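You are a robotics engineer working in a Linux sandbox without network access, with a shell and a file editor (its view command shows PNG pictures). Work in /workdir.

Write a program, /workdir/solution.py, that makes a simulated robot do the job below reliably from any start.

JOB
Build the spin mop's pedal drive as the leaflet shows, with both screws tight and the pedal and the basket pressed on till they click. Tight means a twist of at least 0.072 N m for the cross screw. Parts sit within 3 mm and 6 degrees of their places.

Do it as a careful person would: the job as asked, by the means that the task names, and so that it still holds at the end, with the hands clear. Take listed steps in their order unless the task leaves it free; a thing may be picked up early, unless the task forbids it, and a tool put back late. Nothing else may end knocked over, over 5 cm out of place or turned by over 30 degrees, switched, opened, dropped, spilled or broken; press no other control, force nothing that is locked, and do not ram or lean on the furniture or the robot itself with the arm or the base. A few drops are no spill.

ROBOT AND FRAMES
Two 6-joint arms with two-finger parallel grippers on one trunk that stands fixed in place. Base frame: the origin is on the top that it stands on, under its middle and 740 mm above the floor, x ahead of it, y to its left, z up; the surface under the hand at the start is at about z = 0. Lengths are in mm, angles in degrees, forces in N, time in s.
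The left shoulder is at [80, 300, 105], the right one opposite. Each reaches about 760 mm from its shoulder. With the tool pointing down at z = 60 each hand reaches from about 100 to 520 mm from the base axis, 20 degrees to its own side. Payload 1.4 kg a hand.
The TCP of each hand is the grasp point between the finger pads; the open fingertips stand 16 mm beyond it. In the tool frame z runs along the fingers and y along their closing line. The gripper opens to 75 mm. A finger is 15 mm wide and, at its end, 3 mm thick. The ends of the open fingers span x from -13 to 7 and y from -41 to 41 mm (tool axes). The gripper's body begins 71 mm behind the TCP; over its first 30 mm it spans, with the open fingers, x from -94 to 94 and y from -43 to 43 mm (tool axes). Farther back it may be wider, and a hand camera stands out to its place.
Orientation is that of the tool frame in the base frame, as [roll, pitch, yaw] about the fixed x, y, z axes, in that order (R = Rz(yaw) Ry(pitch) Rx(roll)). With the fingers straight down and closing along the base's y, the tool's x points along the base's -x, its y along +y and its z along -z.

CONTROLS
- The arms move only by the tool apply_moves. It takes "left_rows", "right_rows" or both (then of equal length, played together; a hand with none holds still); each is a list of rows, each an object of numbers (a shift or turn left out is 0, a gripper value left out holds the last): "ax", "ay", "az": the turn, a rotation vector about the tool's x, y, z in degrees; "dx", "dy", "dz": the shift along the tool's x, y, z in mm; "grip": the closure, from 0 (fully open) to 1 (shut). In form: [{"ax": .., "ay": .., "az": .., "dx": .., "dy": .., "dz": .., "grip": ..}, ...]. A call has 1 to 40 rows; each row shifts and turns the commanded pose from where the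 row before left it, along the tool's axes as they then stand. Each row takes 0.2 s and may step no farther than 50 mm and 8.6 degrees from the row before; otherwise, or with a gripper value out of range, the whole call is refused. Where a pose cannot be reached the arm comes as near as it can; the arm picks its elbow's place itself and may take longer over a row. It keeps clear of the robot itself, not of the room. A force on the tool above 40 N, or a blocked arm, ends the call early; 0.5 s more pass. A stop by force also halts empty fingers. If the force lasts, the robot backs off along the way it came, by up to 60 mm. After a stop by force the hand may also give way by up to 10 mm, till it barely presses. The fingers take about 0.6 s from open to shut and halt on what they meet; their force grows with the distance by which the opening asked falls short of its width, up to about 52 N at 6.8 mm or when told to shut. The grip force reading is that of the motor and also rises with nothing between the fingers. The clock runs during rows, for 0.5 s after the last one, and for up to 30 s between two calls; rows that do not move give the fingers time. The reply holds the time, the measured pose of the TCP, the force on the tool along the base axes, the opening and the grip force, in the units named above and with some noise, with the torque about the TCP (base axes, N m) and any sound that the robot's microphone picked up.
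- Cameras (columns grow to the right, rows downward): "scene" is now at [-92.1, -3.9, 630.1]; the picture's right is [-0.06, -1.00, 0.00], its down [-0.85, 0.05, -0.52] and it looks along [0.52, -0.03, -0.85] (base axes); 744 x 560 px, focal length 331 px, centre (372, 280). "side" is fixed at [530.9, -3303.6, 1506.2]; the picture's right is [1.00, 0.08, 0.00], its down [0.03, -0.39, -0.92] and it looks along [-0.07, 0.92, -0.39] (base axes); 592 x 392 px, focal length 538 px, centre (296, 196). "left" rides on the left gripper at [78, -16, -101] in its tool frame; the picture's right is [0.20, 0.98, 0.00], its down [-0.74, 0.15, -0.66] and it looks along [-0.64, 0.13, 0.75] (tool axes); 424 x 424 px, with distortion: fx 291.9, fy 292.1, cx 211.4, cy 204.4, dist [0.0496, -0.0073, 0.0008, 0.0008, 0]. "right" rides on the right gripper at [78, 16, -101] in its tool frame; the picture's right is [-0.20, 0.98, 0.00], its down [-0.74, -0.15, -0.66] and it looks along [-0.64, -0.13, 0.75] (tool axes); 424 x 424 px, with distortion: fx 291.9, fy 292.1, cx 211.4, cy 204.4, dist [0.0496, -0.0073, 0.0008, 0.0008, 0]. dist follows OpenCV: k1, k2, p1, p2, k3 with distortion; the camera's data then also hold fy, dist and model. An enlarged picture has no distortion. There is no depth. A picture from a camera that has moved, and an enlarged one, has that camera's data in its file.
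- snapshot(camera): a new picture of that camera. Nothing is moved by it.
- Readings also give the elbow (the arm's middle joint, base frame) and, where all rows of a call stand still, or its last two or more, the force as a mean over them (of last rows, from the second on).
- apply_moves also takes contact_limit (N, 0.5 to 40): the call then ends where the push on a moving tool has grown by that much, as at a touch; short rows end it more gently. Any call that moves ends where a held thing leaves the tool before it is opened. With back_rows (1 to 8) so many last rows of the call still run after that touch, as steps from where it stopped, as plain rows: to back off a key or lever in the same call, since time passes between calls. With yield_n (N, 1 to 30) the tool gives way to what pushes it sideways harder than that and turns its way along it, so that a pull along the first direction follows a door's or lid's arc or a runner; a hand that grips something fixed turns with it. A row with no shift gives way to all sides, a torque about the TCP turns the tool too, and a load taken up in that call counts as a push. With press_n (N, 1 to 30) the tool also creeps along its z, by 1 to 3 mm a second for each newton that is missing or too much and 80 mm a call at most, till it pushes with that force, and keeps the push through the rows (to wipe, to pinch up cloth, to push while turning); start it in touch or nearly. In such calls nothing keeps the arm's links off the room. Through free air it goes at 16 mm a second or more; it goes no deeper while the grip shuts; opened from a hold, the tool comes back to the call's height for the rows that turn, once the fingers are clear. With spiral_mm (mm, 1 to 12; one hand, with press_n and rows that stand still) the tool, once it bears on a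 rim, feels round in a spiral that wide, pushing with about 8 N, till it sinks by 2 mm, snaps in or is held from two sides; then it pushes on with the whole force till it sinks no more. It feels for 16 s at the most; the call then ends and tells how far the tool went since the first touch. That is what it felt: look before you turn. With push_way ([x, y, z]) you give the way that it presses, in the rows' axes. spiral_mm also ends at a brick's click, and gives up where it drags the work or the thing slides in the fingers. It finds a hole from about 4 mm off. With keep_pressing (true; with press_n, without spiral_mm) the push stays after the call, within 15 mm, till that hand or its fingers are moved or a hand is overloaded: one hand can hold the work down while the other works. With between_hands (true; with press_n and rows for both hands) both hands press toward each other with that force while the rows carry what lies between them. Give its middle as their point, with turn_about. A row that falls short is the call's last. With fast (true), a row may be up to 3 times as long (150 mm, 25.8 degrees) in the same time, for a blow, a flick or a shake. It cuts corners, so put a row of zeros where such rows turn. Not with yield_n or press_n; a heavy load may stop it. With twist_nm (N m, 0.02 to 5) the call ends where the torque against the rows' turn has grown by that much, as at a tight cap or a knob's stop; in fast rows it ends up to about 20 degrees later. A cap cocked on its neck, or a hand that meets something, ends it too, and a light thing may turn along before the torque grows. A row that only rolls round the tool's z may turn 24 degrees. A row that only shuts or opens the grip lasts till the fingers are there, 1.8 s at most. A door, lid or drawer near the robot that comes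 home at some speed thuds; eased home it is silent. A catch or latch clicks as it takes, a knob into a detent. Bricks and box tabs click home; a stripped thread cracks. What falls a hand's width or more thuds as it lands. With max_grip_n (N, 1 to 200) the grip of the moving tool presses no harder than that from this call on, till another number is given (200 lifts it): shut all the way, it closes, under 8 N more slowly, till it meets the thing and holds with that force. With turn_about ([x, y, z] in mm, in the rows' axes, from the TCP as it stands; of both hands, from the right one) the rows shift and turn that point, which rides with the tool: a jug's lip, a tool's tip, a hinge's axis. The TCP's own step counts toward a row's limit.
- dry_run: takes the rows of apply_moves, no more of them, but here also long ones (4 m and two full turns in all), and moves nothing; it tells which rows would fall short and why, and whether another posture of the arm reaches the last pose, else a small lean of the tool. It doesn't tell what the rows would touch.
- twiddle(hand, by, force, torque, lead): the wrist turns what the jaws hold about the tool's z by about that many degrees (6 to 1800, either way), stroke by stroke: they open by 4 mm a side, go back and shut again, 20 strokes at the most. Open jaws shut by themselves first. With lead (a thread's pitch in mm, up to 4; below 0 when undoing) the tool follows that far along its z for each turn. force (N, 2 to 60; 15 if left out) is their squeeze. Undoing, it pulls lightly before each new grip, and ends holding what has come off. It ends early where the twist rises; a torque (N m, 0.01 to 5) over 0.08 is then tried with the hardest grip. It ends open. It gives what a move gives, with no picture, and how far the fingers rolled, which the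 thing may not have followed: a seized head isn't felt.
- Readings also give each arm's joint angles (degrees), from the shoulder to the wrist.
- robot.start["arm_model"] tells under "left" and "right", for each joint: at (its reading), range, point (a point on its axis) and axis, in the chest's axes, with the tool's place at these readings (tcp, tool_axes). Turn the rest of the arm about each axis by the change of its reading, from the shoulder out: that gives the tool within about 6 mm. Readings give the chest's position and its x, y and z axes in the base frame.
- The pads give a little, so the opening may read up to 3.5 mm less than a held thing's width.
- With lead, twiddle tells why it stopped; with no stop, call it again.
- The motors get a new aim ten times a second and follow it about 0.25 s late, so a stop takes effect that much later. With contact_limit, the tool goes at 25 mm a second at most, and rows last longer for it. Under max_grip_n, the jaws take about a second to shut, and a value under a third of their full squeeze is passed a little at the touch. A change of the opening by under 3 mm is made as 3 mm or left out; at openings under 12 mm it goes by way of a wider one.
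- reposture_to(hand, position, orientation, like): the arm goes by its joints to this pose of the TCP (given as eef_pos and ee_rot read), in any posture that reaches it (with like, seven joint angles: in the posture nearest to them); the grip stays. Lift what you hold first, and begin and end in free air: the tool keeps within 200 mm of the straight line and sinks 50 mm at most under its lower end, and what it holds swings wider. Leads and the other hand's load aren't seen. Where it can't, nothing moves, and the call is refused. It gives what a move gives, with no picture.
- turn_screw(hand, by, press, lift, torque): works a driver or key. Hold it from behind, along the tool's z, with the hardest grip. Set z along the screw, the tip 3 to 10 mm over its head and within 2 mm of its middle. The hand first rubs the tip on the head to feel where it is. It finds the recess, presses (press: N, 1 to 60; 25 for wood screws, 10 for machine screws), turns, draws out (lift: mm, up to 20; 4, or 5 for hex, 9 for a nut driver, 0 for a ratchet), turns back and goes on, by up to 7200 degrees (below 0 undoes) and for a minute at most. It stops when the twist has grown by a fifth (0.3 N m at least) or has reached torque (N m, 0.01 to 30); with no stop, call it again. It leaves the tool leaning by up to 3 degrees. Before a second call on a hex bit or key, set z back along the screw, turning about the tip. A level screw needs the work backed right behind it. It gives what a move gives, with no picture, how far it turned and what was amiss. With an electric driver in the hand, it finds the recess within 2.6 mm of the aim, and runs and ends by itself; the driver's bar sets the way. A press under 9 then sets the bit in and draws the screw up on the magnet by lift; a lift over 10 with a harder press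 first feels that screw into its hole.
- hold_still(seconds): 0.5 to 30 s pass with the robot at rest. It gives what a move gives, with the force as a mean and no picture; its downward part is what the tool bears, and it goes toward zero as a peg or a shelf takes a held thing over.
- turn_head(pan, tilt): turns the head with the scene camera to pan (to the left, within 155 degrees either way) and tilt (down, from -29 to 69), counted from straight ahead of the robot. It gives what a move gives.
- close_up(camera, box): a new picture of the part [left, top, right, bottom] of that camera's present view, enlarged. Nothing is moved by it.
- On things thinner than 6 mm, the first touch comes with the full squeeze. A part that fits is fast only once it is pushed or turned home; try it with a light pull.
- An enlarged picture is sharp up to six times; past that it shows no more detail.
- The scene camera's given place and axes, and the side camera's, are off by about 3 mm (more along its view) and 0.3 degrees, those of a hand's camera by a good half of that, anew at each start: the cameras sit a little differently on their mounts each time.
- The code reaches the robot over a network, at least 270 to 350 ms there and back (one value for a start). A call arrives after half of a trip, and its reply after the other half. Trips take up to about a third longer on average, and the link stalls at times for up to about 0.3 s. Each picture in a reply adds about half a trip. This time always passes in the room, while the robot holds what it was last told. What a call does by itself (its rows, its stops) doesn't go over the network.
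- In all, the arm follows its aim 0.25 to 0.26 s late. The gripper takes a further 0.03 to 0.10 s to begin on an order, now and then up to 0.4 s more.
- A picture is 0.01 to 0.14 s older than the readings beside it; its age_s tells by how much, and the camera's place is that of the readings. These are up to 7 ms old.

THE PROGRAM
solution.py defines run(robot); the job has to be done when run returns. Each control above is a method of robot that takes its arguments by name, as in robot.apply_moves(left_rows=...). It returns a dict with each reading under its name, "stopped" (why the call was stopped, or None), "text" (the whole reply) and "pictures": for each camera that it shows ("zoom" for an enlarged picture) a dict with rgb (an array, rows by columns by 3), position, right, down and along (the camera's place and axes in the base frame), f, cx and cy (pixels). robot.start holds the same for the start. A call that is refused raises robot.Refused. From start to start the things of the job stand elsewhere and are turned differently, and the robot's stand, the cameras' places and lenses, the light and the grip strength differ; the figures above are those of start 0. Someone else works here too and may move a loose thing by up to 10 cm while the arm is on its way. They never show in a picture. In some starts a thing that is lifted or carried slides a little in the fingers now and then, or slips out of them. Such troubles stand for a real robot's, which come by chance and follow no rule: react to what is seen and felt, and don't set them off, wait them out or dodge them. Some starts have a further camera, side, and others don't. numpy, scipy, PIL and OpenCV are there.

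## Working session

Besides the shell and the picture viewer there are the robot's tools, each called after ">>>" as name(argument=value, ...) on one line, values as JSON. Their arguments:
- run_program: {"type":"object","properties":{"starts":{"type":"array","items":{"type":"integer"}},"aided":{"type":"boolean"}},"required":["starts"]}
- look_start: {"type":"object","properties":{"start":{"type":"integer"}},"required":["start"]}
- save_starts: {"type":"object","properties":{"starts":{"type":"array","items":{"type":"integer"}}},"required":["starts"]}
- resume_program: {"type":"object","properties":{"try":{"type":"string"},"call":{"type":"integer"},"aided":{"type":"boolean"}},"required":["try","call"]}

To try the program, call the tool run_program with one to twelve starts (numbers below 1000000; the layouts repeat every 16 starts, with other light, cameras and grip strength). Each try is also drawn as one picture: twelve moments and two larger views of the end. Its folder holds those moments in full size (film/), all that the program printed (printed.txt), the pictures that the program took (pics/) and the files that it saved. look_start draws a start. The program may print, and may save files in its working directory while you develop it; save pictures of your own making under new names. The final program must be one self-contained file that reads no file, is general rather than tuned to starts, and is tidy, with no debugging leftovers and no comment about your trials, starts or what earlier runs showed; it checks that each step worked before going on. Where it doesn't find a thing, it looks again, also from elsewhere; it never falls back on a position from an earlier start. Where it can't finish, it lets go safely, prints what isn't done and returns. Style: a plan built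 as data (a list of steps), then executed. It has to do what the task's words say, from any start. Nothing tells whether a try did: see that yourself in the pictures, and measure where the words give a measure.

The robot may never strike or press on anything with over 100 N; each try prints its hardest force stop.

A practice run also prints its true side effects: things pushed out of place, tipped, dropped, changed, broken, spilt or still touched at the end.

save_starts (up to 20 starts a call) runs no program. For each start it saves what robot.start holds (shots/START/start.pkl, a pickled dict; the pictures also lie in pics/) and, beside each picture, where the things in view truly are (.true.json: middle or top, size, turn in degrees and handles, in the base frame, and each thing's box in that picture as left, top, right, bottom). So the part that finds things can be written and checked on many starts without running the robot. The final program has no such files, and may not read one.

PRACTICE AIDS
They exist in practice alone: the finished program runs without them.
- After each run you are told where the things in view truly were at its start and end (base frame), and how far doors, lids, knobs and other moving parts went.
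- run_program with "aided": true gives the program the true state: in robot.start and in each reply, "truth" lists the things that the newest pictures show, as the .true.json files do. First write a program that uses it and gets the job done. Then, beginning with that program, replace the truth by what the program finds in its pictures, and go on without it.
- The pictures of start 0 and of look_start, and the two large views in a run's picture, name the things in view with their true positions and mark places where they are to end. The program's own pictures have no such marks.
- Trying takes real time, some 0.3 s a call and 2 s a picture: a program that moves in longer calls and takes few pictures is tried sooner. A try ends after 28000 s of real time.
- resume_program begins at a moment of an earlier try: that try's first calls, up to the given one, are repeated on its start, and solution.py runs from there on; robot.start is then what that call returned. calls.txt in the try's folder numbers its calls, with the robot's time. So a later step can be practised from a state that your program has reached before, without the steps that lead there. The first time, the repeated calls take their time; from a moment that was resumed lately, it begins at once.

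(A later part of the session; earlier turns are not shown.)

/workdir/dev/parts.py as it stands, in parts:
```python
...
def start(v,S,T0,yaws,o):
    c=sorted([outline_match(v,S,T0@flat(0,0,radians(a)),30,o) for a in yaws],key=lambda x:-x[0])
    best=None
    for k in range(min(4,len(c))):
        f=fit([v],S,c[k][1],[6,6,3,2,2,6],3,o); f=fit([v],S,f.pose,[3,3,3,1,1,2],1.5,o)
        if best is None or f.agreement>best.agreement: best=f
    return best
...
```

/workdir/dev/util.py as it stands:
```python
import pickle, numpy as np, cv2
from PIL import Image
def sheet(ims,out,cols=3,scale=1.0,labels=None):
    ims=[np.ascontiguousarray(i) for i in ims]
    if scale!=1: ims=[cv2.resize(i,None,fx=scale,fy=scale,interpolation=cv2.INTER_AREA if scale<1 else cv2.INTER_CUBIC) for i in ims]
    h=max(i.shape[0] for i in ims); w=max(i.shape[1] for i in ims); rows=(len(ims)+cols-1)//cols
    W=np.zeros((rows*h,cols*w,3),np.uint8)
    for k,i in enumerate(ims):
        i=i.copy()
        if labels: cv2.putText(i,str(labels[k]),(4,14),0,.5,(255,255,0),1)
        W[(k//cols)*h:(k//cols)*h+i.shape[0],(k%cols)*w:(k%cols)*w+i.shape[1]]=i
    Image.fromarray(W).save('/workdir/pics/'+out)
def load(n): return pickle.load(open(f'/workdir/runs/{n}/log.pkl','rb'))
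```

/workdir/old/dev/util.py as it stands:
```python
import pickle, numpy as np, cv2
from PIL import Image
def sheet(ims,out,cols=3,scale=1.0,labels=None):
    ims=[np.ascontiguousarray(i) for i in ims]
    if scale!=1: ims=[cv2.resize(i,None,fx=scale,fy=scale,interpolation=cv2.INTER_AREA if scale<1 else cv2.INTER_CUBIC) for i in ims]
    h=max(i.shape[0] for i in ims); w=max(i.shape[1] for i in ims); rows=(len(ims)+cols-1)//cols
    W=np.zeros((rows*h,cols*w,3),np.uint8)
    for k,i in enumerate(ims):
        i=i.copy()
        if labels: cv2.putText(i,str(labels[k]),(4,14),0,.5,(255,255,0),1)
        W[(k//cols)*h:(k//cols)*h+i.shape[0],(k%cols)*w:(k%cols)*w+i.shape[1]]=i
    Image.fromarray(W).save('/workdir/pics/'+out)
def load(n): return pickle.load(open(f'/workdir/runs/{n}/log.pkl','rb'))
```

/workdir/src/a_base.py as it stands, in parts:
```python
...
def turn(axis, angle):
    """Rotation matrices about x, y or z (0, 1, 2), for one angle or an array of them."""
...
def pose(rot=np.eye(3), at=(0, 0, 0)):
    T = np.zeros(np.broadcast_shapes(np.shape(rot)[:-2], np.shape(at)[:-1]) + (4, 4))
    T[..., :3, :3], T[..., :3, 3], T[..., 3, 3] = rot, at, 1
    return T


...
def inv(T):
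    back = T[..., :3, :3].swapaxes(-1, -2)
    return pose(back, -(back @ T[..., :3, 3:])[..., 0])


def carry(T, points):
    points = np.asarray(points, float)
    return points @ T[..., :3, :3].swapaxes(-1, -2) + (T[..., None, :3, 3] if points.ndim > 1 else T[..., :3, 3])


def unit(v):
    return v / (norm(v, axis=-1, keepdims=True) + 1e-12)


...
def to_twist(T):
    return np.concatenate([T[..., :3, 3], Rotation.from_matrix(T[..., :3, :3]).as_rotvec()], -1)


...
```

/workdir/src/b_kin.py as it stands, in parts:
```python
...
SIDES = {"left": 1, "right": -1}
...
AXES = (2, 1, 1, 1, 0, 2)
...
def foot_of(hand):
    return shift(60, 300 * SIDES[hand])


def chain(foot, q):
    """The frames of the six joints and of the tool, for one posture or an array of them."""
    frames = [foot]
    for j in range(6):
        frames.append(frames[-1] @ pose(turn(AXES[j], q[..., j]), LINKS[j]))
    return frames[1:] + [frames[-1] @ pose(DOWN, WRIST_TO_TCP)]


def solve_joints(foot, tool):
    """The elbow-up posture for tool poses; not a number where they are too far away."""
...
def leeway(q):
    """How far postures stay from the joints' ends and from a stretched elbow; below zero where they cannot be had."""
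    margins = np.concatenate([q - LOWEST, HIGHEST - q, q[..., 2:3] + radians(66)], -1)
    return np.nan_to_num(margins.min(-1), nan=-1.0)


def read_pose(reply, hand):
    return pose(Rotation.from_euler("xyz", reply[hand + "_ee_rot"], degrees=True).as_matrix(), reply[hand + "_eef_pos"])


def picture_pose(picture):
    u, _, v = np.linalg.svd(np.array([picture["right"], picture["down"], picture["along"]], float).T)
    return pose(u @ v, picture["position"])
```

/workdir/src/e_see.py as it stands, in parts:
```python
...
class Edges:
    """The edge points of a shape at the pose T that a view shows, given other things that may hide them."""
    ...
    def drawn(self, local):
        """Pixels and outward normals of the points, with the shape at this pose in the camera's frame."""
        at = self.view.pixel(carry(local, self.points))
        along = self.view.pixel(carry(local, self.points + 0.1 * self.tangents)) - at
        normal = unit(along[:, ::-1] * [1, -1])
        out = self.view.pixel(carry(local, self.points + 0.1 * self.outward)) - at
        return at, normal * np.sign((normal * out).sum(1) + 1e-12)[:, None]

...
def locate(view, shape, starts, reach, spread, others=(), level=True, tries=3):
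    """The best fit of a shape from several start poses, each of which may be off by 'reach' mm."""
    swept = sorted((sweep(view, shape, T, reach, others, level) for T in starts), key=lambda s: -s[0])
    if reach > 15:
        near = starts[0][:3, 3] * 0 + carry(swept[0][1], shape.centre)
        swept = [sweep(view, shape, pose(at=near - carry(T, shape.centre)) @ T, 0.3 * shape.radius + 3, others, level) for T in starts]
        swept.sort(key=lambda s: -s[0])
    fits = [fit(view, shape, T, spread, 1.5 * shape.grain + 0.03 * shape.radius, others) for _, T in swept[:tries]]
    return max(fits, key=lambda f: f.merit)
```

```bash
cd /workdir && cat > dev/lib.py <<'EOF'
import glob,pickle,time,sys
sys.path.insert(0,'/workdir/dev')
for _f in sorted(glob.glob('/workdir/src/[a-y]_*.py')): exec(compile(open(_f).read(),_f,'exec'))
from util import sheet, load
np.set_printoptions(precision=2,suppress=True,linewidth=170)
def overlay(view,items,others=(),scale=2):
    im=cv2.resize(view.raw,None,fx=scale,fy=scale,interpolation=cv2.INTER_CUBIC)
    for shape,T in items:
        e=Edges(view,shape,T,others,2500)
        if not len(e.points): continue
        at,_=e.drawn(inv(view.pose)@T)
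        for a,o in zip(((at+.5)*scale-.5).round().astype(int),e.outline):
            cv2.circle(im,tuple(map(int,a)),1 if scale>1.5 else 0,(255,0,255) if o else (255,255,0),-1)
    return im
EOF
sed -i 's/near = starts\[0\]\[:3, 3\] \* 0 + carry/near = carry/' src/e_see.py
cat > dev/e5.py <<'EOF'
import pickle
def run(robot):
    log=[]; last=dict(robot.start); h='right'
    q=solve_joints(foot_of(h),read_pose(last,h)); cam=picture_pose(robot.start['pictures']['scene'])
    p=np.array([250.,-20,350]); d=unit(p-cam[:3,3]); z=unit(np.array([.5,1,0])-d*(d@[.5,1,0]))
    def go(goal,grip):
        nonlocal q
        n=int(degrees(np.abs(goal-q)).max()/4)+4
        P=chain(foot_of(h),q+(goal-q)*np.linspace(0,1,n+1)[:,None])[-1]; x=to_twist(inv(P[:-1])@P[1:])
        rows=[dict(zip(['dx','dy','dz','ax','ay','az'],map(float,np.r_[t[:3],degrees(t[3:])])),grip=grip) for t in x]; q=goal
        for k in range(0,n,40): last.update(robot.apply_moves(right_rows=rows[k:k+40]))
        print(last['stopped'],last['right_eef_pos'])
    go(np.r_[q[0],radians([-35,25,-25,0,0])],0)
    for k in range(4):
        x=d; R=np.c_[x,np.cross(z,x),z]@turn(2,k*pi/2); g=solve_joints(foot_of(h),pose(R,p)); print(k,degrees(g),leeway(g))
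        if leeway(g)<0: continue
        for grip in (.8,):
            go(g,grip); T=read_pose(last,h)
            for back,w in ((15,124),(80,260)):
                c=carry(inv(cam),carry(T,[0,0,-back])); s=robot.start['pictures']['scene']; u=np.array([s['cx'],s['cy']])+s['f']*c[:2]/c[2]
                r=robot.close_up(camera='scene',box=[u[0]-w/2,u[1]-w*.376,u[0]+w/2,u[1]+w*.376])
                log.append(dict(k=k,T=T,width=last['right_width'],pic=r['pictures']['zoom']))
    pickle.dump(log,open('log.pkl','wb'))
EOF
cat src/a_base.py src/b_kin.py dev/e5.py > solution.py
python - <<'EOF'
import sys; sys.path.insert(0,'dev')
from lib import *
s=pickle.load(open('shots/3/start.pkl','rb')); cam=picture_pose(s['pictures']['scene']); h='right'
p=np.array([250.,-20,350]); d=unit(p-cam[:3,3]); z=unit(np.array([.5,1,0])-d*(d@[.5,1,0]))
for k in range(4):
    R=np.c_[d,np.cross(z,d),z]@turn(2,k*pi/2); g=solve_joints(foot_of(h),pose(R,p)); print(k,degrees(g),leeway(g))
EOF
```

```text
0 [  45.    -40.24   50.36 -114.9    32.3    42.64] 0.6045070041005092
1 [  30.65  -29.56   45.65 -124.19   46.07  -52.59] 0.6868288754348439
2 [  32.1   -22.89   56.04 -140.8    44.69 -141.96] -0.41810429985166797
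3 [  45.66  -34.39   62.07 -132.35   31.66  132.84] -0.2589212816887154
```

>>> run_program(starts=[3])

```text
start 3: the program ran to its end; ended at 19 s after 7 calls; force stops 0; side effects: none; picture: runs/010_start3/film.png
truly, at the start (base frame, mm): gear housing middle [374.0, -93.0, 18.0], turned -94.0 degrees; toothed bar middle [350.0, 52.0, 10.0], turned 95.0 degrees; return spring middle [454.0, 73.0, 12.0], turned 91.0 degrees; yellow gear middle [500.0, -215.0, 15.0], turned 138.0 degrees; red spindle middle [507.0, -321.0, 32.0], turned -177.0 degrees; white gear middle [200.0, 168.0, 15.0], turned 46.0 degrees; gear cover middle [424.0, 239.0, 19.0], turned 61.0 degrees; cross screw middle [73.0, -166.0, 3.0], turned -58.0 degrees; cross screw middle [441.0, -287.0, 3.0], turned 13.0 degrees; spin basket middle [441.0, -433.0, 31.0], turned 105.0 degrees; pedal middle [157.0, -206.0, 8.0], turned -99.0 degrees; screw block middle [242.0, -360.0, 6.0], turned -94.0 degrees; cross screwdriver middle [235.0, -185.0, 15.0], turned -91.0 degrees; spring rest middle [454.0, 72.0, 5.0], turned -89.0 degrees; leaflet middle [641.0, 99.0, 133.0], turned -94.0 degrees
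truly, at the end (base frame, mm): gear housing middle [374.0, -93.0, 18.0], turned -94.0 degrees; toothed bar middle [350.0, 52.0, 10.0], turned 95.0 degrees; return spring middle [454.0, 73.0, 12.0], turned 91.0 degrees; yellow gear middle [500.0, -215.0, 15.0], turned 138.0 degrees; red spindle middle [507.0, -321.0, 32.0], turned -177.0 degrees; white gear middle [200.0, 168.0, 15.0], turned 46.0 degrees; gear cover middle [424.0, 239.0, 19.0], turned 61.0 degrees; cross screw middle [73.0, -166.0, 3.0], turned -58.0 degrees; cross screw middle [441.0, -287.0, 3.0], turned 13.0 degrees; spin basket middle [441.0, -433.0, 31.0], turned 105.0 degrees; pedal middle [157.0, -206.0, 8.0], turned -99.0 degrees; spring rest middle [454.0, 72.0, 5.0], turned -89.0 degrees; leaflet middle [641.0, 99.0, 133.0], turned -94.0 degrees; cross screwdriver middle [235.0, -185.0, 15.0], turned -91.0 degrees
None [259.9, -298.5, 201.4]
0 [  44.99592223  -40.23577551   50.36429998 -114.90388788   32.29701384
   42.63628001] 0.6045070041005092
None [252.0, -21.0, 351.0]
1 [  30.65312311  -29.55528635   45.64760419 -124.19353905   46.06503381
  -52.58794147] 0.6868288754348439
None [249.1, -20.1, 345.6]
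2 [  32.10017022  -22.8916241    56.04034674 -140.79985656   44.68782955
 -141.95561178] -0.41810429985166797
3 [  45.65953243  -34.39186921   62.07022111 -132.34842714   31.6551912
  132.83509667] -0.2589212816887154
```

```bash
cd /workdir && python - <<'EOF'
import sys; sys.path.insert(0,'dev')
from lib import *
L=load('010_start3'); print([(l['k'],l['width'],l['pic']['rgb'].shape) for l in L])
sheet([(255*(l['pic']['rgb']/255.)**.6).astype(np.uint8) for l in L],'a.png',2,1)
EOF
```

```text
[(0, 15.4, (560, 744, 3)), (0, 15.4, (560, 744, 3)), (1, 15.4, (560, 744, 3)), (1, 15.4, (560, 744, 3))]
```

View /workdir/pics/a.png

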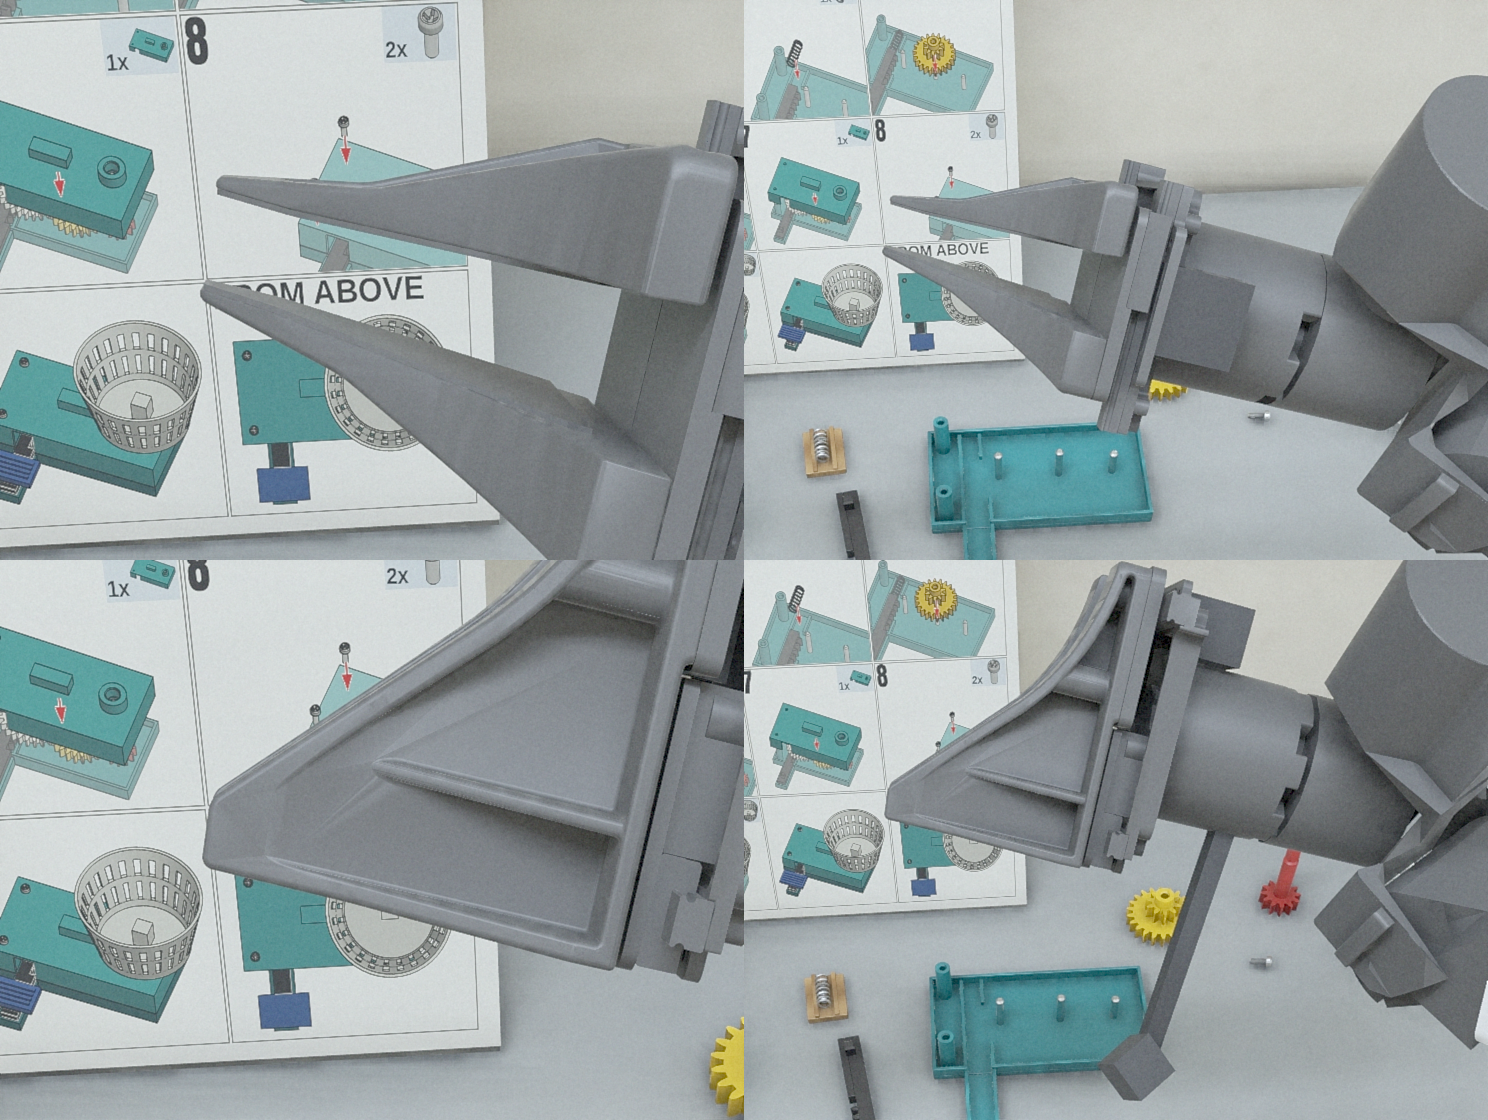

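```bash
cd /workdir && python - <<'EOF'
import sys; sys.path.insert(0,'dev')
from lib import *
def jac(foot,q):
    F=chain(foot,q); p=F[-1][:3,3]; J=[]
    for j in range(6):
        a=F[j][:3,AXES[j]]; J.append(np.r_[np.cross(a,p-F[j][:3,3])/1000,a])
    return np.array(J).T
for run in ['007_start0','007_start3','007_start9']:
    L=load(run); 
    if run[-1]=='0': print(L[1].keys(), [k for k in L[1].get('read',{})])
    for h in SIDES:
        D=[];TT=[];Q=[]
        for l in L[1:]:
            r=l.get('read')
            if not r or 'cmd' not in l: continue
            q=solve_joints(foot_of(h),read_pose(r,h)); d=q-l['cmd'][h]
            if np.abs(d).max()>.1 or (D and np.abs(D[-1]-d).max()<2e-4): continue
            w=np.r_[r[h+'_contact_force'],r[h+'_wrist_torque']]; D.append(d); TT.append(jac(foot_of(h),q).T@w); Q.append(q)
        D=np.array(D);TT=np.array(TT)
        if len(D)<5: continue
        print(run,h,len(D))
        fits=[np.polyfit(D[:,j],TT[:,j],1) for j in range(6)]
        print(' kp',np.array([f[0] for f in fits]),'off',np.array([f[1] for f in fits]),'res',np.array([np.std(TT[:,j]-np.polyval(fits[j],D[:,j])) for j in range(6)]))
        dq=np.diff(Q,axis=0)
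        for s in(1,-1):
            print('  dir',s,np.array([degrees(np.median(D[1:,j][s*dq[:,j]>.01])) for j in range(6)]),np.array([degrees(np.std(D[1:,j][s*dq[:,j]>.01])) for j in range(6)]))
EOF
```

```text
dict_keys(['tag', 'cam', 'pic', 'read', 'cmd', 'box']) ['stopped', 't', 'left_eef_pos', 'left_ee_rot', 'left_contact_force', 'left_wrist_torque', 'left_width', 'left_grip_force', 'left_joint angles', 'left_elbow', 'right_eef_pos', 'right_ee_rot', 'right_contact_force', 'right_wrist_torque', 'right_width', 'right_grip_force', 'right_joint angles', 'right_elbow', "left joints allow a turn about the tool's z of", 'chest position', 'chest axes', 'head pan, tilt', "right joints allow a turn about the tool's z of"]
007_start0 left 52
 kp [ 24.84 -27.13 107.11 -63.92  -9.21   1.37] off [ 0.06  0.    0.34  0.21 -0.04  0.01] res [0.26 0.33 0.4  0.41 0.12 0.07]
  dir 1 [-0.44 -0.39 -0.66 -0.16 -0.16 -0.04] [0.16 0.24 0.22 0.26 0.21 0.11]
  dir -1 [0.12 0.42 0.36 0.63 0.47 0.48] [0.19 0.21 0.28 0.32 0.13 0.23]
007_start0 right 63
 kp [ 25.76 -21.18 102.03 -46.76  -9.3    8.07] off [ 0.01  0.04  0.15  0.11 -0.   -0.  ] res [0.27 0.37 0.53 0.52 0.13 0.08]
  dir 1 [-0.21 -0.29 -0.43 -0.07 -0.45 -0.35] [0.24 0.16 0.18 0.25 0.16 0.13]
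  dir -1 [0.23 0.56 0.3  0.4  0.28 0.22] [0.13 0.34 0.29 0.29 0.23 0.2 ]
007_start3 left 46
 kp [ 18.75 -24.37  65.71 -19.66   5.97  -1.45] off [-0.07  0.04 -0.16 -0.11 -0.04  0.01] res [0.31 0.31 0.84 0.62 0.12 0.1 ]
  dir 1 [-0.25 -0.32 -0.42 -0.16 -0.25 -0.31] [0.13 0.23 0.24 0.21 0.16 0.15]
  dir -1 [0.16 0.59 0.25 0.36 0.4  0.48] [0.11 0.21 0.27 0.22 0.16 0.18]
007_start3 right 46
 kp [ 17.79 -17.14  80.04 -43.17   0.84   0.58] off [ 0.07  0.04 -0.11  0.09  0.01 -0.01] res [0.24 0.32 0.73 0.63 0.1  0.11]
  dir 1 [-0.13 -0.43 -0.26 -0.18 -0.26 -0.19] [0.19 0.21 0.21 0.25 0.17 0.19]
  dir -1 [0.07 0.34 0.4  0.27 0.43 0.53] [0.13 0.32 0.26 0.21 0.19 0.22]
007_start9 left 36
 kp [ 28.41 -23.47  81.24 -54.89  -8.52   6.06] off [-0.05  0.07 -0.17 -0.18 -0.01 -0.01] res [0.32 0.24 0.62 0.59 0.13 0.11]
  dir 1 [-0.1  -0.45 -0.33 -0.35 -0.36 -0.33] [0.14 0.3  0.21 0.25 0.29 0.26]
  dir -1 [0.26 0.55 0.52 0.12 0.27 0.23] [0.22 0.19 0.41 0.19 0.19 0.25]
007_start9 right 44
 kp [ 28.4  -25.18  78.9  -72.26  -1.65   1.81] off [-0.09 -0.02 -0.52 -0.26 -0.01 -0.01] res [0.31 0.36 0.79 0.63 0.13 0.12]
  dir 1 [-0.09 -0.61 -0.11 -0.28 -0.3  -0.25] [0.13 0.25 0.37 0.2  0.15 0.14]
  dir -1 [0.17 0.43 0.65 0.06 0.32 0.53] [0.14 0.33 0.3  0.26 0.16 0.2 ]
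```

```bash
cd /workdir && cat > dev/e6.py <<'EOF'
import pickle
def run(robot):
    log=[]; last=dict(robot.start); rng=np.random.default_rng(1)
    q={h:solve_joints(foot_of(h),read_pose(last,h)) for h in SIDES}
    for h in SIDES:
        T=chain(foot_of(h),q[h])[-1]
        last.update(robot.reposture_to(hand=h,position=last[h+'_eef_pos'],orientation=last[h+'_ee_rot']))
    def go(goal,n,tag,still=0):
        rows={}
        for h in SIDES:
            P=chain(foot_of(h),q[h]+(goal[h]-q[h])*np.minimum(1,np.arange(n+1+still)/n)[:,None])[-1]; x=to_twist(inv(P[:-1])@P[1:])
            rows[h+'_rows']=[dict(zip(['dx','dy','dz','ax','ay','az'],map(float,np.r_[t[:3],degrees(t[3:])]))) for t in x]; q[h]=goal[h]
        last.update(robot.apply_moves(**rows))
        log.append(dict(tag=tag,cmd=dict(q),read={k:v for k,v in last.items() if k not in('pictures','text')}))
    base=dict(q)
    tri=np.r_[0:8,8:-8:-1,-8:8,8:0:-1]
    for k in tri: go({h:base[h]+radians(.15)*k*np.array([1,-1,1,1,-1,1]) for h in SIDES},1,'tri')
    for k in range(3): go(q,5,'wait')
    for k in range(30):
        go({h:base[h]+radians(rng.uniform(-1.5,1.5,6)) for h in SIDES},3,'rand')
        if k%6==0: go(q,5,'wait')
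    for k in range(12):
        go({h:base[h]+radians(rng.uniform(-10,10,6)*[1,.5,.5,1,1,3]+[0,-5,0,0,0,0]) for h in SIDES},10,'big')
        if k%4==0: go(q,5,'wait')
    pickle.dump(log,open('log.pkl','wb'))
EOF
cat src/a_base.py src/b_kin.py dev/e6.py > solution.py
```

```text
(no output)
```

>>> run_program(starts=[2])

```text
start 2: the program ran to its end; ended at 152 s after 103 calls; force stops 0; side effects: none; picture: runs/011_start2/film.png
truly, at the start (base frame, mm): gear housing middle [366.0, -124.0, 18.0], turned -88.0 degrees; toothed bar middle [345.0, 61.0, 10.0], turned -102.0 degrees; return spring middle [448.0, 30.0, 12.0], turned 79.0 degrees; yellow gear middle [177.0, -309.0, 15.0], turned -57.0 degrees; red spindle middle [533.0, -158.0, 32.0], turned 176.0 degrees; white gear middle [123.0, 130.0, 15.0], turned 178.0 degrees; gear cover middle [376.0, 200.0, 19.0], turned 176.0 degrees; cross screw middle [492.0, -178.0, 3.0], turned -1.0 degrees; spin basket middle [407.0, -394.0, 31.0], turned 94.0 degrees; pedal middle [547.0, -275.0, 8.0], turned -150.0 degrees; screw block middle [253.0, -353.0, 6.0], turned -91.0 degrees; leaflet middle [608.0, 121.0, 133.0], turned -89.0 degrees; spring rest middle [448.0, 29.0, 5.0], turned -101.0 degrees; cross screwdriver middle [226.0, -82.0, 15.0], turned -97.0 degrees
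truly, at the end (base frame, mm): gear housing middle [366.0, -124.0, 18.0], turned -88.0 degrees; toothed bar middle [345.0, 61.0, 10.0], turned -102.0 degrees; return spring middle [448.0, 30.0, 12.0], turned 79.0 degrees; yellow gear middle [177.0, -309.0, 15.0], turned -57.0 degrees; red spindle middle [533.0, -158.0, 32.0], turned 176.0 degrees; white gear middle [123.0, 130.0, 15.0], turned 178.0 degrees; gear cover middle [376.0, 200.0, 19.0], turned 176.0 degrees; cross screw middle [492.0, -178.0, 3.0], turned -1.0 degrees; spin basket middle [407.0, -394.0, 31.0], turned 94.0 degrees; pedal middle [547.0, -275.0, 8.0], turned -150.0 degrees; screw block middle [253.0, -353.0, 6.0], turned -91.0 degrees; leaflet middle [608.0, 121.0, 133.0], turned -89.0 degrees; spring rest middle [448.0, 29.0, 5.0], turned -101.0 degrees; cross screwdriver middle [226.0, -82.0, 15.0], turned -97.0 degrees
```

```bash
cd /workdir && python - <<'EOF'
import sys; sys.path.insert(0,'dev')
from lib import *
try:
    import matplotlib; matplotlib.use('Agg'); import matplotlib.pyplot as plt; print('mpl')
except Exception as e: print(e)
L=load('011_start2')
print(L[3]['read']['left_joint angles'],degrees(solve_joints(foot_of('left'),read_pose(L[3]['read'],'left'))))
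W=np.full((1200,1500,3),255,np.uint8)
for a,h in enumerate(SIDES):
    Q=degrees(np.array([solve_joints(foot_of(h),read_pose(l['read'],h)) for l in L])); C=degrees(np.array([l['cmd'][h] for l in L]))
    n=81+5
    for j in range(6):
        for arr,col in ((C,(0,0,0)),(Q,(255,0,0))):
            p=np.c_[a*750+10+np.arange(n)*8.5,j*200+100-(arr[:n,j]-C[0,j])*55].astype(np.int32)
            cv2.polylines(W,[p],False,col,1)
            for x in p: cv2.circle(W,tuple(map(int,x)),2,col,-1)
from PIL import Image; Image.fromarray(W).save('pics/a.png')
EOF
```

```text
No module named 'matplotlib'
[0.3, 25.3, 0.0, 76.8, 79.5, 89.3, 0.7] [ -0.29  25.26 -13.18 -10.49  -0.72   0.69]
```

View /workdir/pics/a.png

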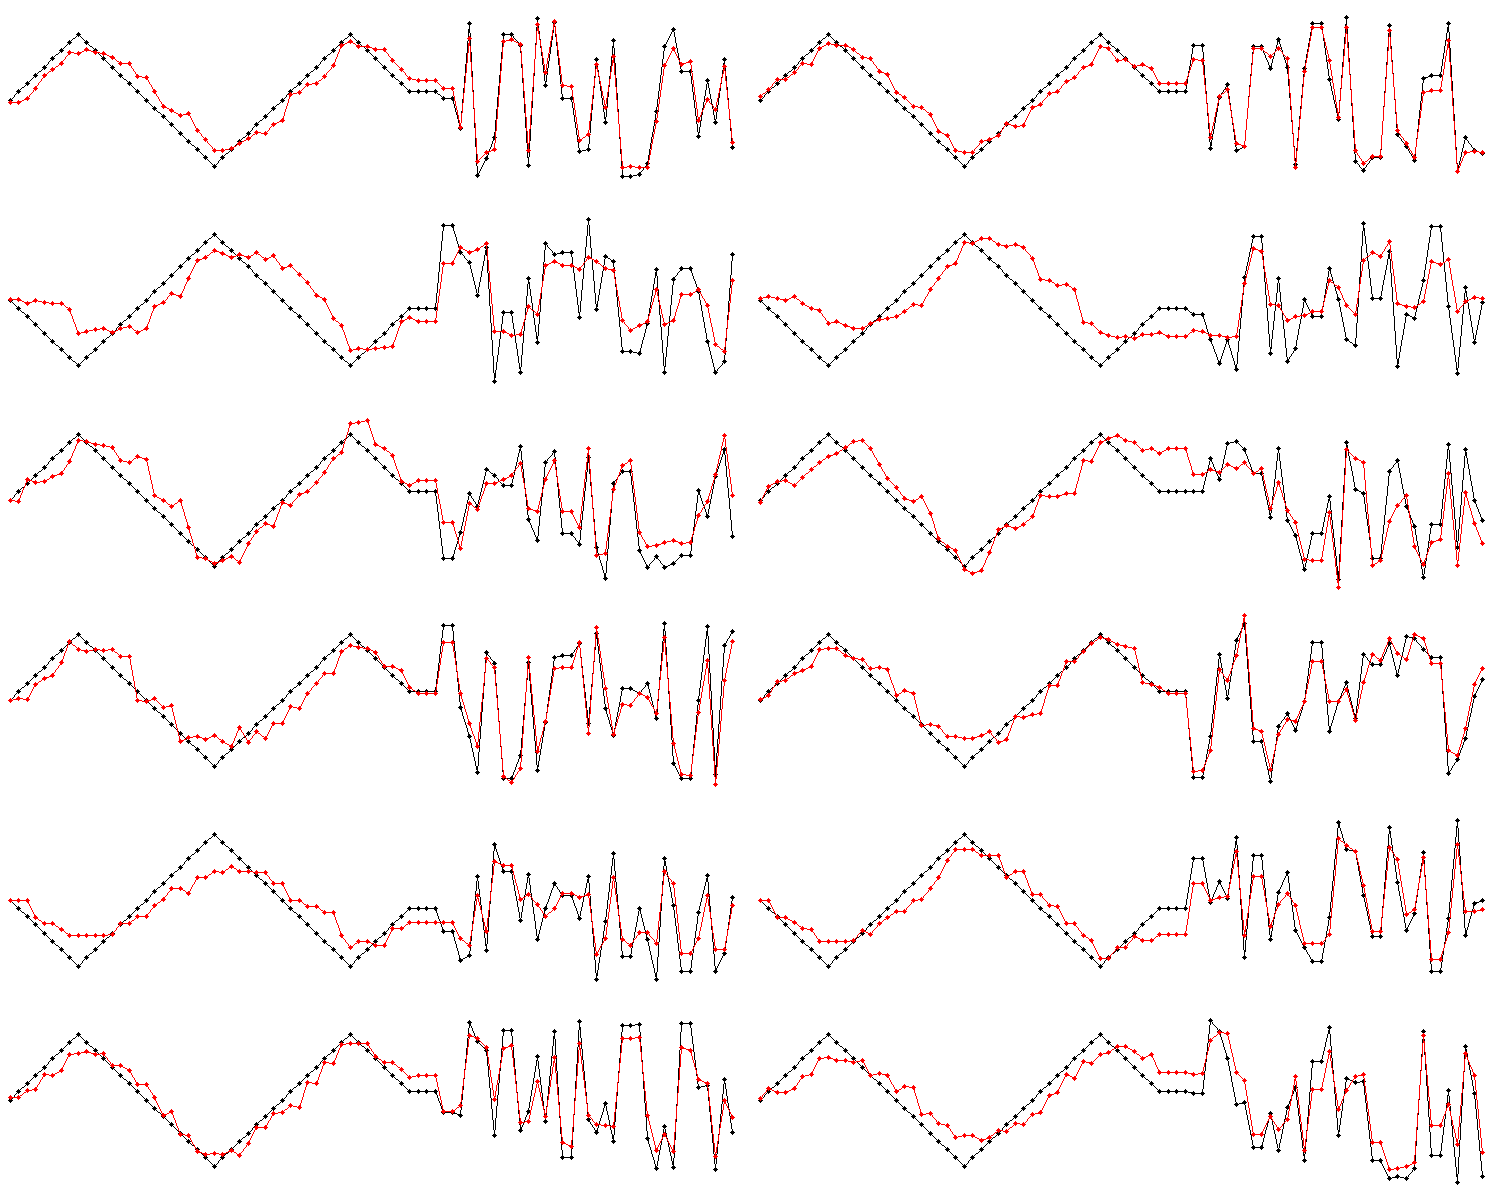

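```bash
cd /workdir && cat > dev/fr.py <<'EOF'
from lib import *
from scipy.optimize import least_squares
def jac(foot,q):
    F=chain(foot,q); p=F[-1][:3,3]; J=[]
    for j in range(6):
        a=F[j][:3,AXES[j]]; J.append(np.r_[np.cross(a,p-F[j][:3,3]),a])
    return np.array(J).T
L=load('011_start2'); tags=np.array([l['tag'] for l in L])
for h in SIDES:
    Q=degrees(np.array([solve_joints(foot_of(h),read_pose(l['read'],h)) for l in L])); C=degrees(np.array([l['cmd'][h] for l in L]))
    J=jac(foot_of(h),radians(Q[0])); R=[]
    if h=='left': print(J[:3]*pi/180)
    P=[]
    for j in range(6):
        f=lambda x:(Q[1:,j]-np.clip(Q[:-1,j],C[1:,j]+x[0],C[1:,j]+x[1]))
        s=least_squares(f,[-.2,.2]); R.append(s.fun); P.append(s.x)
    R=np.array(R).T; print(h,np.array(P).T)
    for t in('tri','rand','big','wait'):
        m=tags[1:]==t; print('  ',t,R[m].std(0),'tcp',(radians(R[m])@J[:3].T).std(0))
    print(np.corrcoef(R.T))
    W=np.array([np.r_[l['read'][h+'_contact_force'],np.array(l['read'][h+'_wrist_torque'])*1000] for l in L])
    m=tags!='big'; tau=W[m]@J/1000; D=np.c_[radians(Q-C)[m],np.ones(m.sum())]
    K=np.linalg.lstsq(D,tau,rcond=None)[0]; print(K.T,(tau-D@K).std(0),tau.std(0)); print(W[m].std(0))
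EOF
cd dev && python fr.py
```

```text
[[ 0.08  0.14 -4.03 -4.18  0.03  0.  ]
 [ 5.87 -0.    0.04  0.04  2.9  -0.77]
 [-0.   -5.53 -3.56  0.84 -0.03  0.01]]
left [[ 0.06 -1.12 -0.05 -0.19 -0.07 -0.23]
 [ 1.94  0.57  0.99  0.44  3.71  0.97]]
   tri [0.12 0.14 0.18 0.17 0.18 0.13] tcp [0.8  0.79 0.46]
   rand [0.54 0.24 0.31 0.24 0.35 0.29] tcp [0.87 3.35 1.51]
   big [0.94 0.53 0.64 0.61 1.32 1.29] tcp [2.1  6.39 2.83]
   wait [0.33 0.19 0.39 0.2  0.09 0.21] tcp [1.77 2.01 0.43]
[[ 1.   -0.66  0.45  0.43  0.44  0.43]
 [-0.66  1.   -0.68 -0.07 -0.21 -0.38]
 [ 0.45 -0.68  1.   -0.1   0.28  0.36]
 [ 0.43 -0.07 -0.1   1.    0.46  0.25]
 [ 0.44 -0.21  0.28  0.46  1.    0.47]
 [ 0.43 -0.38  0.36  0.25  0.47  1.  ]]
[[  6.36  -0.23   2.76  -4.58  -4.41   7.82   0.  ]
 [ -7.65   6.4   48.88  21.   -16.82   3.41  -0.04]
 [-12.38 -26.66  85.01  47.64 -42.38   3.14  -0.11]
 [ -7.14 -32.77  46.5   33.81 -29.15   0.18  -0.07]
 [  2.58  -0.07   0.59  -2.21   0.48   0.73  -0.  ]
 [ -1.17  -0.61   0.68  -0.51  -0.51   3.03   0.01]] [0.18 0.29 0.7  0.49 0.09 0.04] [0.2  0.41 1.04 0.76 0.1  0.04]
[ 3.42  0.58  1.37 36.02 31.19 34.09]
right [[-1.63 -2.38 -0.19 -3.93 -0.53 -0.06]
 [-0.04  0.59  3.25 -0.12  0.2   3.11]]
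   tri [0.12 0.12 0.16 0.18 0.11 0.15] tcp [0.78 0.75 0.47]
   rand [0.51 0.3  0.48 0.29 0.15 0.51] tcp [2.31 3.11 2.37]
   big [0.76 0.96 1.18 1.82 0.7  2.29] tcp [6.25 4.52 4.66]
   wait [0.29 0.06 0.11 0.12 0.12 0.16] tcp [0.75 2.04 0.52]
[[ 1.    0.44 -0.42  0.3   0.31 -0.19]
 [ 0.44  1.   -0.62  0.55  0.12 -0.38]
 [-0.42 -0.62  1.   -0.61 -0.39  0.23]
 [ 0.3   0.55 -0.61  1.    0.29 -0.22]
 [ 0.31  0.12 -0.39  0.29  1.    0.48]
 [-0.19 -0.38  0.23 -0.22  0.48  1.  ]]
[[ 11.17  -2.65  -2.35  -0.34  -4.06   5.76  -0.01]
 [ -7.82  10.9   39.11  30.25 -14.04   0.8    0.05]
 [-14.19 -32.15  53.67  77.58 -17.88   9.95   0.19]
 [ -7.99 -42.14  24.28  56.27  -6.81  10.21   0.15]
 [  4.8   -1.13  -1.3   -1.2    2.36   1.45  -0.01]
 [  1.95   0.29   0.66  -0.56   0.02   1.49   0.  ]] [0.17 0.31 0.74 0.53 0.09 0.05] [0.18 0.42 1.04 0.8  0.09 0.05]
[ 3.59  0.55  1.47 35.41 36.41 38.52]
```

```bash
cd /workdir/dev && python - <<'EOF'
from lib import *
L=load('011_start2'); tags=np.array([l['tag'] for l in L])
h='left'
Q=degrees(np.array([solve_joints(foot_of(h),read_pose(l['read'],h)) for l in L])); C=degrees(np.array([l['cmd'][h] for l in L]))
for k in range(80,len(L)): print(tags[k],C[k]-C[k-1],(Q-C)[k],L[k]['read']['left_contact_force'],L[k]['read']['stopped'])
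EOF
```

```text
wait [0. 0. 0. 0. 0. 0.] [ 0.18 -0.47  0.24  0.06  0.34 -0.49] [-1.5, 0.9, -0.4] None
rand [-1.18 -0.43  1.18  1.43  1.08 -1.17] [ 0.29  0.03 -0.45 -0.22 -0.48  0.15] [0.9, 1.1, 0.6] None
rand [ 1.03 -0.9  -0.47  1.34  0.67  0.03] [-0.35  0.66  0.28 -0.63 -0.36  0.04] [2.6, -0.2, -0.2] None
rand [-0.76 -0.57  0.72 -2.7  -1.74 -1.52] [ 0.23  0.51  0.04 -0.17  0.4   0.23] [6.0, -1.3, 1.7] None
rand [1.14 0.21 0.5  2.35 0.33 1.64] [-0.12  0.19  0.25 -0.64  0.06 -0.4 ] [-4.2, -1.5, -1.8] None
rand [-1.6   1.96 -1.59  0.24  1.01 -0.97] [ 0.08 -0.48  0.75 -0.18 -0.14  0.27] [-3.8, 0.0, -1.8] None
big [  7.52 -10.32   3.94   5.02   8.43  10.45] [-0.55  0.41 -0.12 -0.32 -0.23 -0.08] [5.7, 0.0, 2.4] None
wait [0. 0. 0. 0. 0. 0.] [-0.47  0.47 -0.16 -0.24 -0.24 -0.05] [2.9, 0.5, 1.5] None
big [-12.58   3.02  -2.84  -7.7  -16.03  18.09] [ 2.36 -1.    0.81  1.41  3.44 -3.74] [-2.9, 0.8, -1.6] None
big [ -0.13   1.24  -1.57   3.72   2.55 -51.92] [ 2.33 -0.9   1.27  0.57  2.96  2.3 ] [-5.9, 1.0, -3.6] None
big [12.33 -0.1  -1.13 -6.55 13.94 51.68] [ 2.32 -0.91  0.37  1.75  3.3   0.99] [3.6, -0.7, 2.2] None
big [ -8.26  -1.16   7.01  -2.33  -6.67 -55.39] [ 2.74 -0.69  1.08  0.98  3.71  1.63] [5.2, 0.5, 1.5] None
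wait [0. 0. 0. 0. 0. 0.] [ 2.74 -0.61  1.    1.07  3.75  1.63] [3.3, 0.6, 1.3] None
big [ 5.61  0.89 -5.58 10.76 -6.11 28.5 ] [ 2.46 -1.49  1.28  1.05  3.46  1.31] [-1.3, 0.2, -1.2] None
big [ -4.17   3.6    2.27  -2.92  11.23 -18.97] [ 3.1  -1.48  0.32  1.64  2.65  1.83] [0.1, 0.4, 2.0] None
big [ 4.87 -2.43 -2.2   7.1  -0.28  1.42] [ 2.14 -0.75  1.59 -0.2   3.02  1.48] [2.2, -0.4, -0.8] None
big [ -3.25   3.69  -4.21 -15.1   -2.71  10.41] [ 2.52 -1.76  2.38  0.09  3.83  0.47] [0.6, -0.4, 0.2] None
wait [0. 0. 0. 0. 0. 0.] [ 2.47 -1.75  2.35  0.1   3.72  0.42] [-3.1, 0.2, -1.4] None
big [ 3.11 -2.03  8.03  2.18 -1.87 24.51] [ 2.31 -0.71  1.14 -0.13  3.81  0.76] [5.5, 0.0, 1.1] None
big [ 3.65 -3.04 -5.4  -5.03 -6.76 -1.33] [ 1.88 -0.86  1.59  0.3   3.93  0.91] [0.2, -0.6, -2.9] None
big [-13.68   1.42   5.13  18.19  11.69 -38.71] [ 2.36 -1.27  1.46 -0.42  2.62  2.21] [-1.6, 0.6, 0.6] None
```

```bash
cd /workdir/dev && sed -n 88,94p ../runs/011_start2/calls.txt | cut -c1-400; python - <<'EOF'
from lib import *
L=load('011_start2'); tags=np.array([l['tag'] for l in L])
for k in range(85,len(L)):
    print(tags[k],L[k]['read']['t'],*[(degrees(L[k]['cmd'][h]).round(1),degrees(solve_joints(foot_of(h),read_pose(L[k]['read'],h))-L[k]['cmd'][h]).round(1)) for h in ['right']])
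print(L[88]['read'])
EOF
```

```text
88 112.5 s apply_moves
89 115.3 s apply_moves
90 117.2 s apply_moves
91 119.6 s apply_moves
92 122.2 s apply_moves
93 125.1 s apply_moves
94 128.0 s apply_moves
rand 112.5 (array([ -0.5,  26.2, -16.7,  -8. ,   0.4,  -0.9]), array([ 0. ,  0.1, -0.4,  0.2, -0.2,  0.4]))
big 115.3 (array([ -6.3,  20.7, -16.9,  -5.7,  -2. ,  11. ]), array([ 0.2,  0.7, -0.2, -0.2,  0.4, -0.4]))
wait 117.2 (array([ -6.3,  20.7, -16.9,  -5.7,  -2. ,  11. ]), array([ 0.2,  0.6, -0.1, -0.3,  0.4, -0.4]))
big 119.6 (array([  4.3,  24.6, -17.7,   0.5,   6.6,  29.2]), array([-3.1, -2.1,  1.1, -4.2, -2.8, -5.8]))
big 122.2 (array([ -0. ,  22.7, -17.4,   1.4,  -1.5, -11.6]), array([-1.9, -1.8,  2.9, -4.8, -0.5,  3.2]))
big 125.1 (array([  3.4,  19.1, -14.2, -14. ,  -3.2,   2.9]), array([-2.2, -1.8,  3.1, -3.6, -0.1,  2.3]))
big 128.0 (array([ -7.7,  18.4, -11.4,  -3.8,   7.7, -26.6]), array([-2.2, -1.3,  1.7, -3.5, -0.5,  3.2]))
wait 129.9 (array([ -7.7,  18.4, -11.4,  -3.8,   7.7, -26.6]), array([-2.2, -1.3,  1.7, -3.5, -0.5,  3.2]))
big 132.7 (array([ -4.3,  20.2, -16. , -15.2,  -4.1,  -4.3]), array([-2.2, -2.6,  3.1, -3.3,  0.5,  2.5]))
big 135.5 (array([ -7.5,  20.2, -19.9,  -7.3,   1.9, -21.7]), array([-1.9, -2.1,  3. , -3.4, -0.2,  3.3]))
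big 138.4 (array([ -6.2,  25.4, -19.7,  -3.2,  -3.4,  -7.9]), array([-2.3, -2.3,  2.3, -3.6,  0.1,  2.5]))
big 141.2 (array([ -3.8,  25.9, -18.6,  -4.1,   9.7,  16.2]), array([-2.4, -1.8,  1.3, -2.2, -0.9,  2.6]))
wait 143.1 (array([ -3.8,  25.9, -18.6,  -4.1,   9.7,  16.2]), array([-2.3, -1.8,  1.3, -2.1, -0.9,  2.5]))
big 145.9 (array([  8.2,  25.3, -12.2, -16.4,  -2.1,  -2.2]), array([-2.1, -1.4,  2.5, -3.2, -0.5,  3. ]))
big 148.8 (array([ -9.1,  17.9, -18.2,  -7.7,  -2.4,  23.4]), array([-2.2, -1.6,  3.7, -4.1,  0.2,  2.6]))
big 151.6 (array([  6.3,  23. , -17.1, -17.9,  -6.3,  15.4]), array([-2. , -3.3,  3.4, -3.7, -0.1,  2.7]))
{'stopped': None, 't': 119.6, 'left_eef_pos': [389.4, 245.1, 151.4], 'left_ee_rot': [-173.7, 2.9, -159.4], 'left_contact_force': [-2.9, 0.8, -1.6], 'left_wrist_torque': [0.06, 0.05, -0.01], 'left_width': 75.0, 'left_grip_force': 0.1, 'left_joint angles': [4.1, 17.8, 0.0, 77.8, 79.2, 85.5, 24.7], 'left_elbow': [161.1, 293.0, 355.9], 'right_eef_pos': [381.2, -299.7, 144.2], 'right_ee_rot': [175.6, -0.5, -155.5], 'right_contact_force': [-0.8, -0.1, 0.1], 'right_wrist_torque': [-0.01, -0.13, -0.02], 'right_width': 75.0, 'right_grip_force': 0.1, 'right_joint angles': [1.2, 22.5, 0.0, 73.4, 86.3, 86.1, -23.4], 'right_elbow': [181.0, -297.9, 349.0], 'chest position': [-0.2, -0.0, 105.0], 'chest axes': [[1.0, 0.0, 0.0], [0.0, 1.0, 0.0], [0.0, 0.0, 1.0]], 'head pan, tilt': [-11.9, 62.7], 'arm_model': {'left': {'at': [0.47, 25.32, 0.0, 76.44, 79.28, 89.56, 0.49], 'range': [[-148.0, 173.0], [-88.0, 118.0], [0.0, 0.0], [2.0, 175.0], [-88.0, 88.0], [2.0, 178.0], [-118.0, 118.0]], 'point': [[60.0, 300.0, -40.9], [80.0, 299.8, 0.0], [80.0, 299.8, 0.0], [192.9, 298.9, 238.7], [445.0, 296.8, 247.5], [483.1, 296.5, 172.8], [443.0, 296.6, 138.2]], 'axis': [[0.0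, 0.0, -1.0], [0.0082, 1.0, 0.0], [0.0, 0.0, 0.0], [0.0082, 1.0, 0.0], [0.0082, 1.0, 0.0], [0.9998, -0.0082, -0.0182], [0.0182, 0.0075, 0.9998]], 'slides': [False, False, False, False, False, False, False], 'tcp': [396.6, 295.6, 8.0], 'tool_axes': [[-0.9998, -0.0003, 0.0182], [-0.0005, 1.0, -0.0075], [-0.0182, -0.0075, -0.9998]]}, 'right': {'at': [0.46, 26.26, 0.0, 73.72, 81.61, 89.6, -0.47], 'range': [[-148.0, 173.0], [-88.0, 118.0], [0.0, 0.0], [2.0, 175.0], [-88.0, 88.0], [2.0, 178.0], [-118.0, 118.0]], 'point': [[60.0, -300.0, -40.9], [80.0, -299.8, 0.0], [80.0, -299.8, 0.0], [196.8, -298.9, 236.8], [448.5, -296.9, 253.4], [485.9, -296.6, 178.4], [445.4, -296.7, 144.2]], 'axis': [[0.0, 0.0, 1.0], [-0.008, 1.0, 0.0], [0.0, 0.0, 0.0], [-0.008, 1.0, 0.0], [-0.008, 1.0, 0.0], [-0.9996, -0.008, 0.0277], [-0.0278, 0.0067, -0.9996]], 'slides': [False, False, False, False, False, False, False], 'tcp': [397.8, -296.5, 14.4], 'tool_axes': [[-0.9995, -0.0163, 0.0277], [-0.0161, 0.9998, 0.0072], [-0.0278, 0.0067, -0.9996]]}}, 'left_mean force': [2.88, 0.12, 1.02], 'right_mean force': [2.43, 0.18, 0.4], "left joints allow a turn about the tool's z of": [150.0, -90.0], "right joints allow a turn about the tool's z of": [150.0, -90.0], 'right hand out of reach, approached as far as the arm can': 'row 8 (row 8: joint 4 at its end (1 is at the shoulder); short by 7.0 mm and 3.0 degrees)'}
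```

```bash
cd /workdir/dev && sed -i "s/^L=load('011_start2');/L=load('011_start2')[:88];/; s/('tri','rand','big','wait')/('tri','rand','wait')/; s/^    print(np.corrcoef(R.T))//; s/; print(K.T.*$//" fr.py && python fr.py && python - <<'EOF'
from lib import *
L=load('011_start2')
for k in range(48,55): print(L[k]['tag'],L[k]['read']['left_eef_pos'],L[k]['read']['left_ee_rot'],L[k]['read']['left_joint angles'],L[k]['read']['left_contact_force'],L[k]['read'].get('left_mean force'))
EOF
```

```text
[[ 0.08  0.14 -4.03 -4.18  0.03  0.  ]
 [ 5.87 -0.    0.04  0.04  2.9  -0.77]
 [-0.   -5.53 -3.56  0.84 -0.03  0.01]]
left [[-0.24 -0.46 -0.17 -0.25 -0.39 -0.27]
 [ 0.26  0.69  0.37  0.19  0.41  0.2 ]]
   tri [0.08 0.12 0.16 0.15 0.13 0.11] tcp [0.74 0.46 0.42]
   rand [0.11 0.14 0.21 0.21 0.11 0.14] tcp [0.78 0.73 0.71]
   wait [0.08 0.09 0.09 0.04 0.03 0.09] tcp [0.31 0.5  0.2 ]
right [[-0.2  -0.41 -0.42 -0.13 -0.36 -0.29]
 [ 0.18  0.79  0.32  0.24  0.26  0.39]]
   tri [0.1  0.09 0.16 0.13 0.11 0.1 ] tcp [0.62 0.49 0.49]
   rand [0.11 0.16 0.27 0.2  0.12 0.16] tcp [0.92 0.67 0.93]
   wait [0.03 0.08 0.2  0.08 0.08 0.09] tcp [0.94 0.35 0.75]
wait [394.6, 296.1, 114.0] [-179.2, -1.1, -179.2] [0.1, 24.9, 0.0, 76.9, 79.4, 89.2, 0.9] [-0.5, 0.2, -0.1] [-0.91, 0.33, -0.24]
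wait [394.6, 296.1, 114.0] [-179.2, -1.1, -179.2] [0.1, 24.9, 0.0, 76.9, 79.4, 89.2, 0.9] [-0.7, 0.8, -0.3] [-1.13, 0.2, -0.3]
wait [394.6, 296.1, 114.0] [-179.2, -1.1, -179.2] [0.1, 24.9, 0.0, 76.9, 79.4, 89.2, 0.9] [-1.5, 0.9, -0.9] [-0.78, 0.03, -0.26]
rand [394.0, 295.7, 111.7] [-179.2, -2.3, -180.0] [0.3, 26.0, 0.0, 76.1, 80.3, 89.1, 0.3] [-4.9, -0.1, -1.5] [-0.78, 0.03, -0.26]
wait [394.0, 295.7, 111.7] [-179.2, -2.3, -180.0] [0.3, 26.0, 0.0, 76.1, 80.3, 89.1, 0.3] [-4.7, 1.2, -1.7] [-3.87, 0.32, -1.39]
rand [399.7, 290.6, 110.9] [-178.9, -1.2, 179.4] [1.0, 26.2, 0.0, 75.6, 79.4, 88.9, 0.4] [-0.3, 0.6, 0.2] [-3.87, 0.32, -1.39]
rand [398.8, 298.8, 108.2] [-178.8, -1.4, -177.7] [-0.6, 26.2, 0.0, 76.4, 78.8, 88.8, 1.7] [3.4, -0.5, 0.7] [-3.87, 0.32, -1.39]
```

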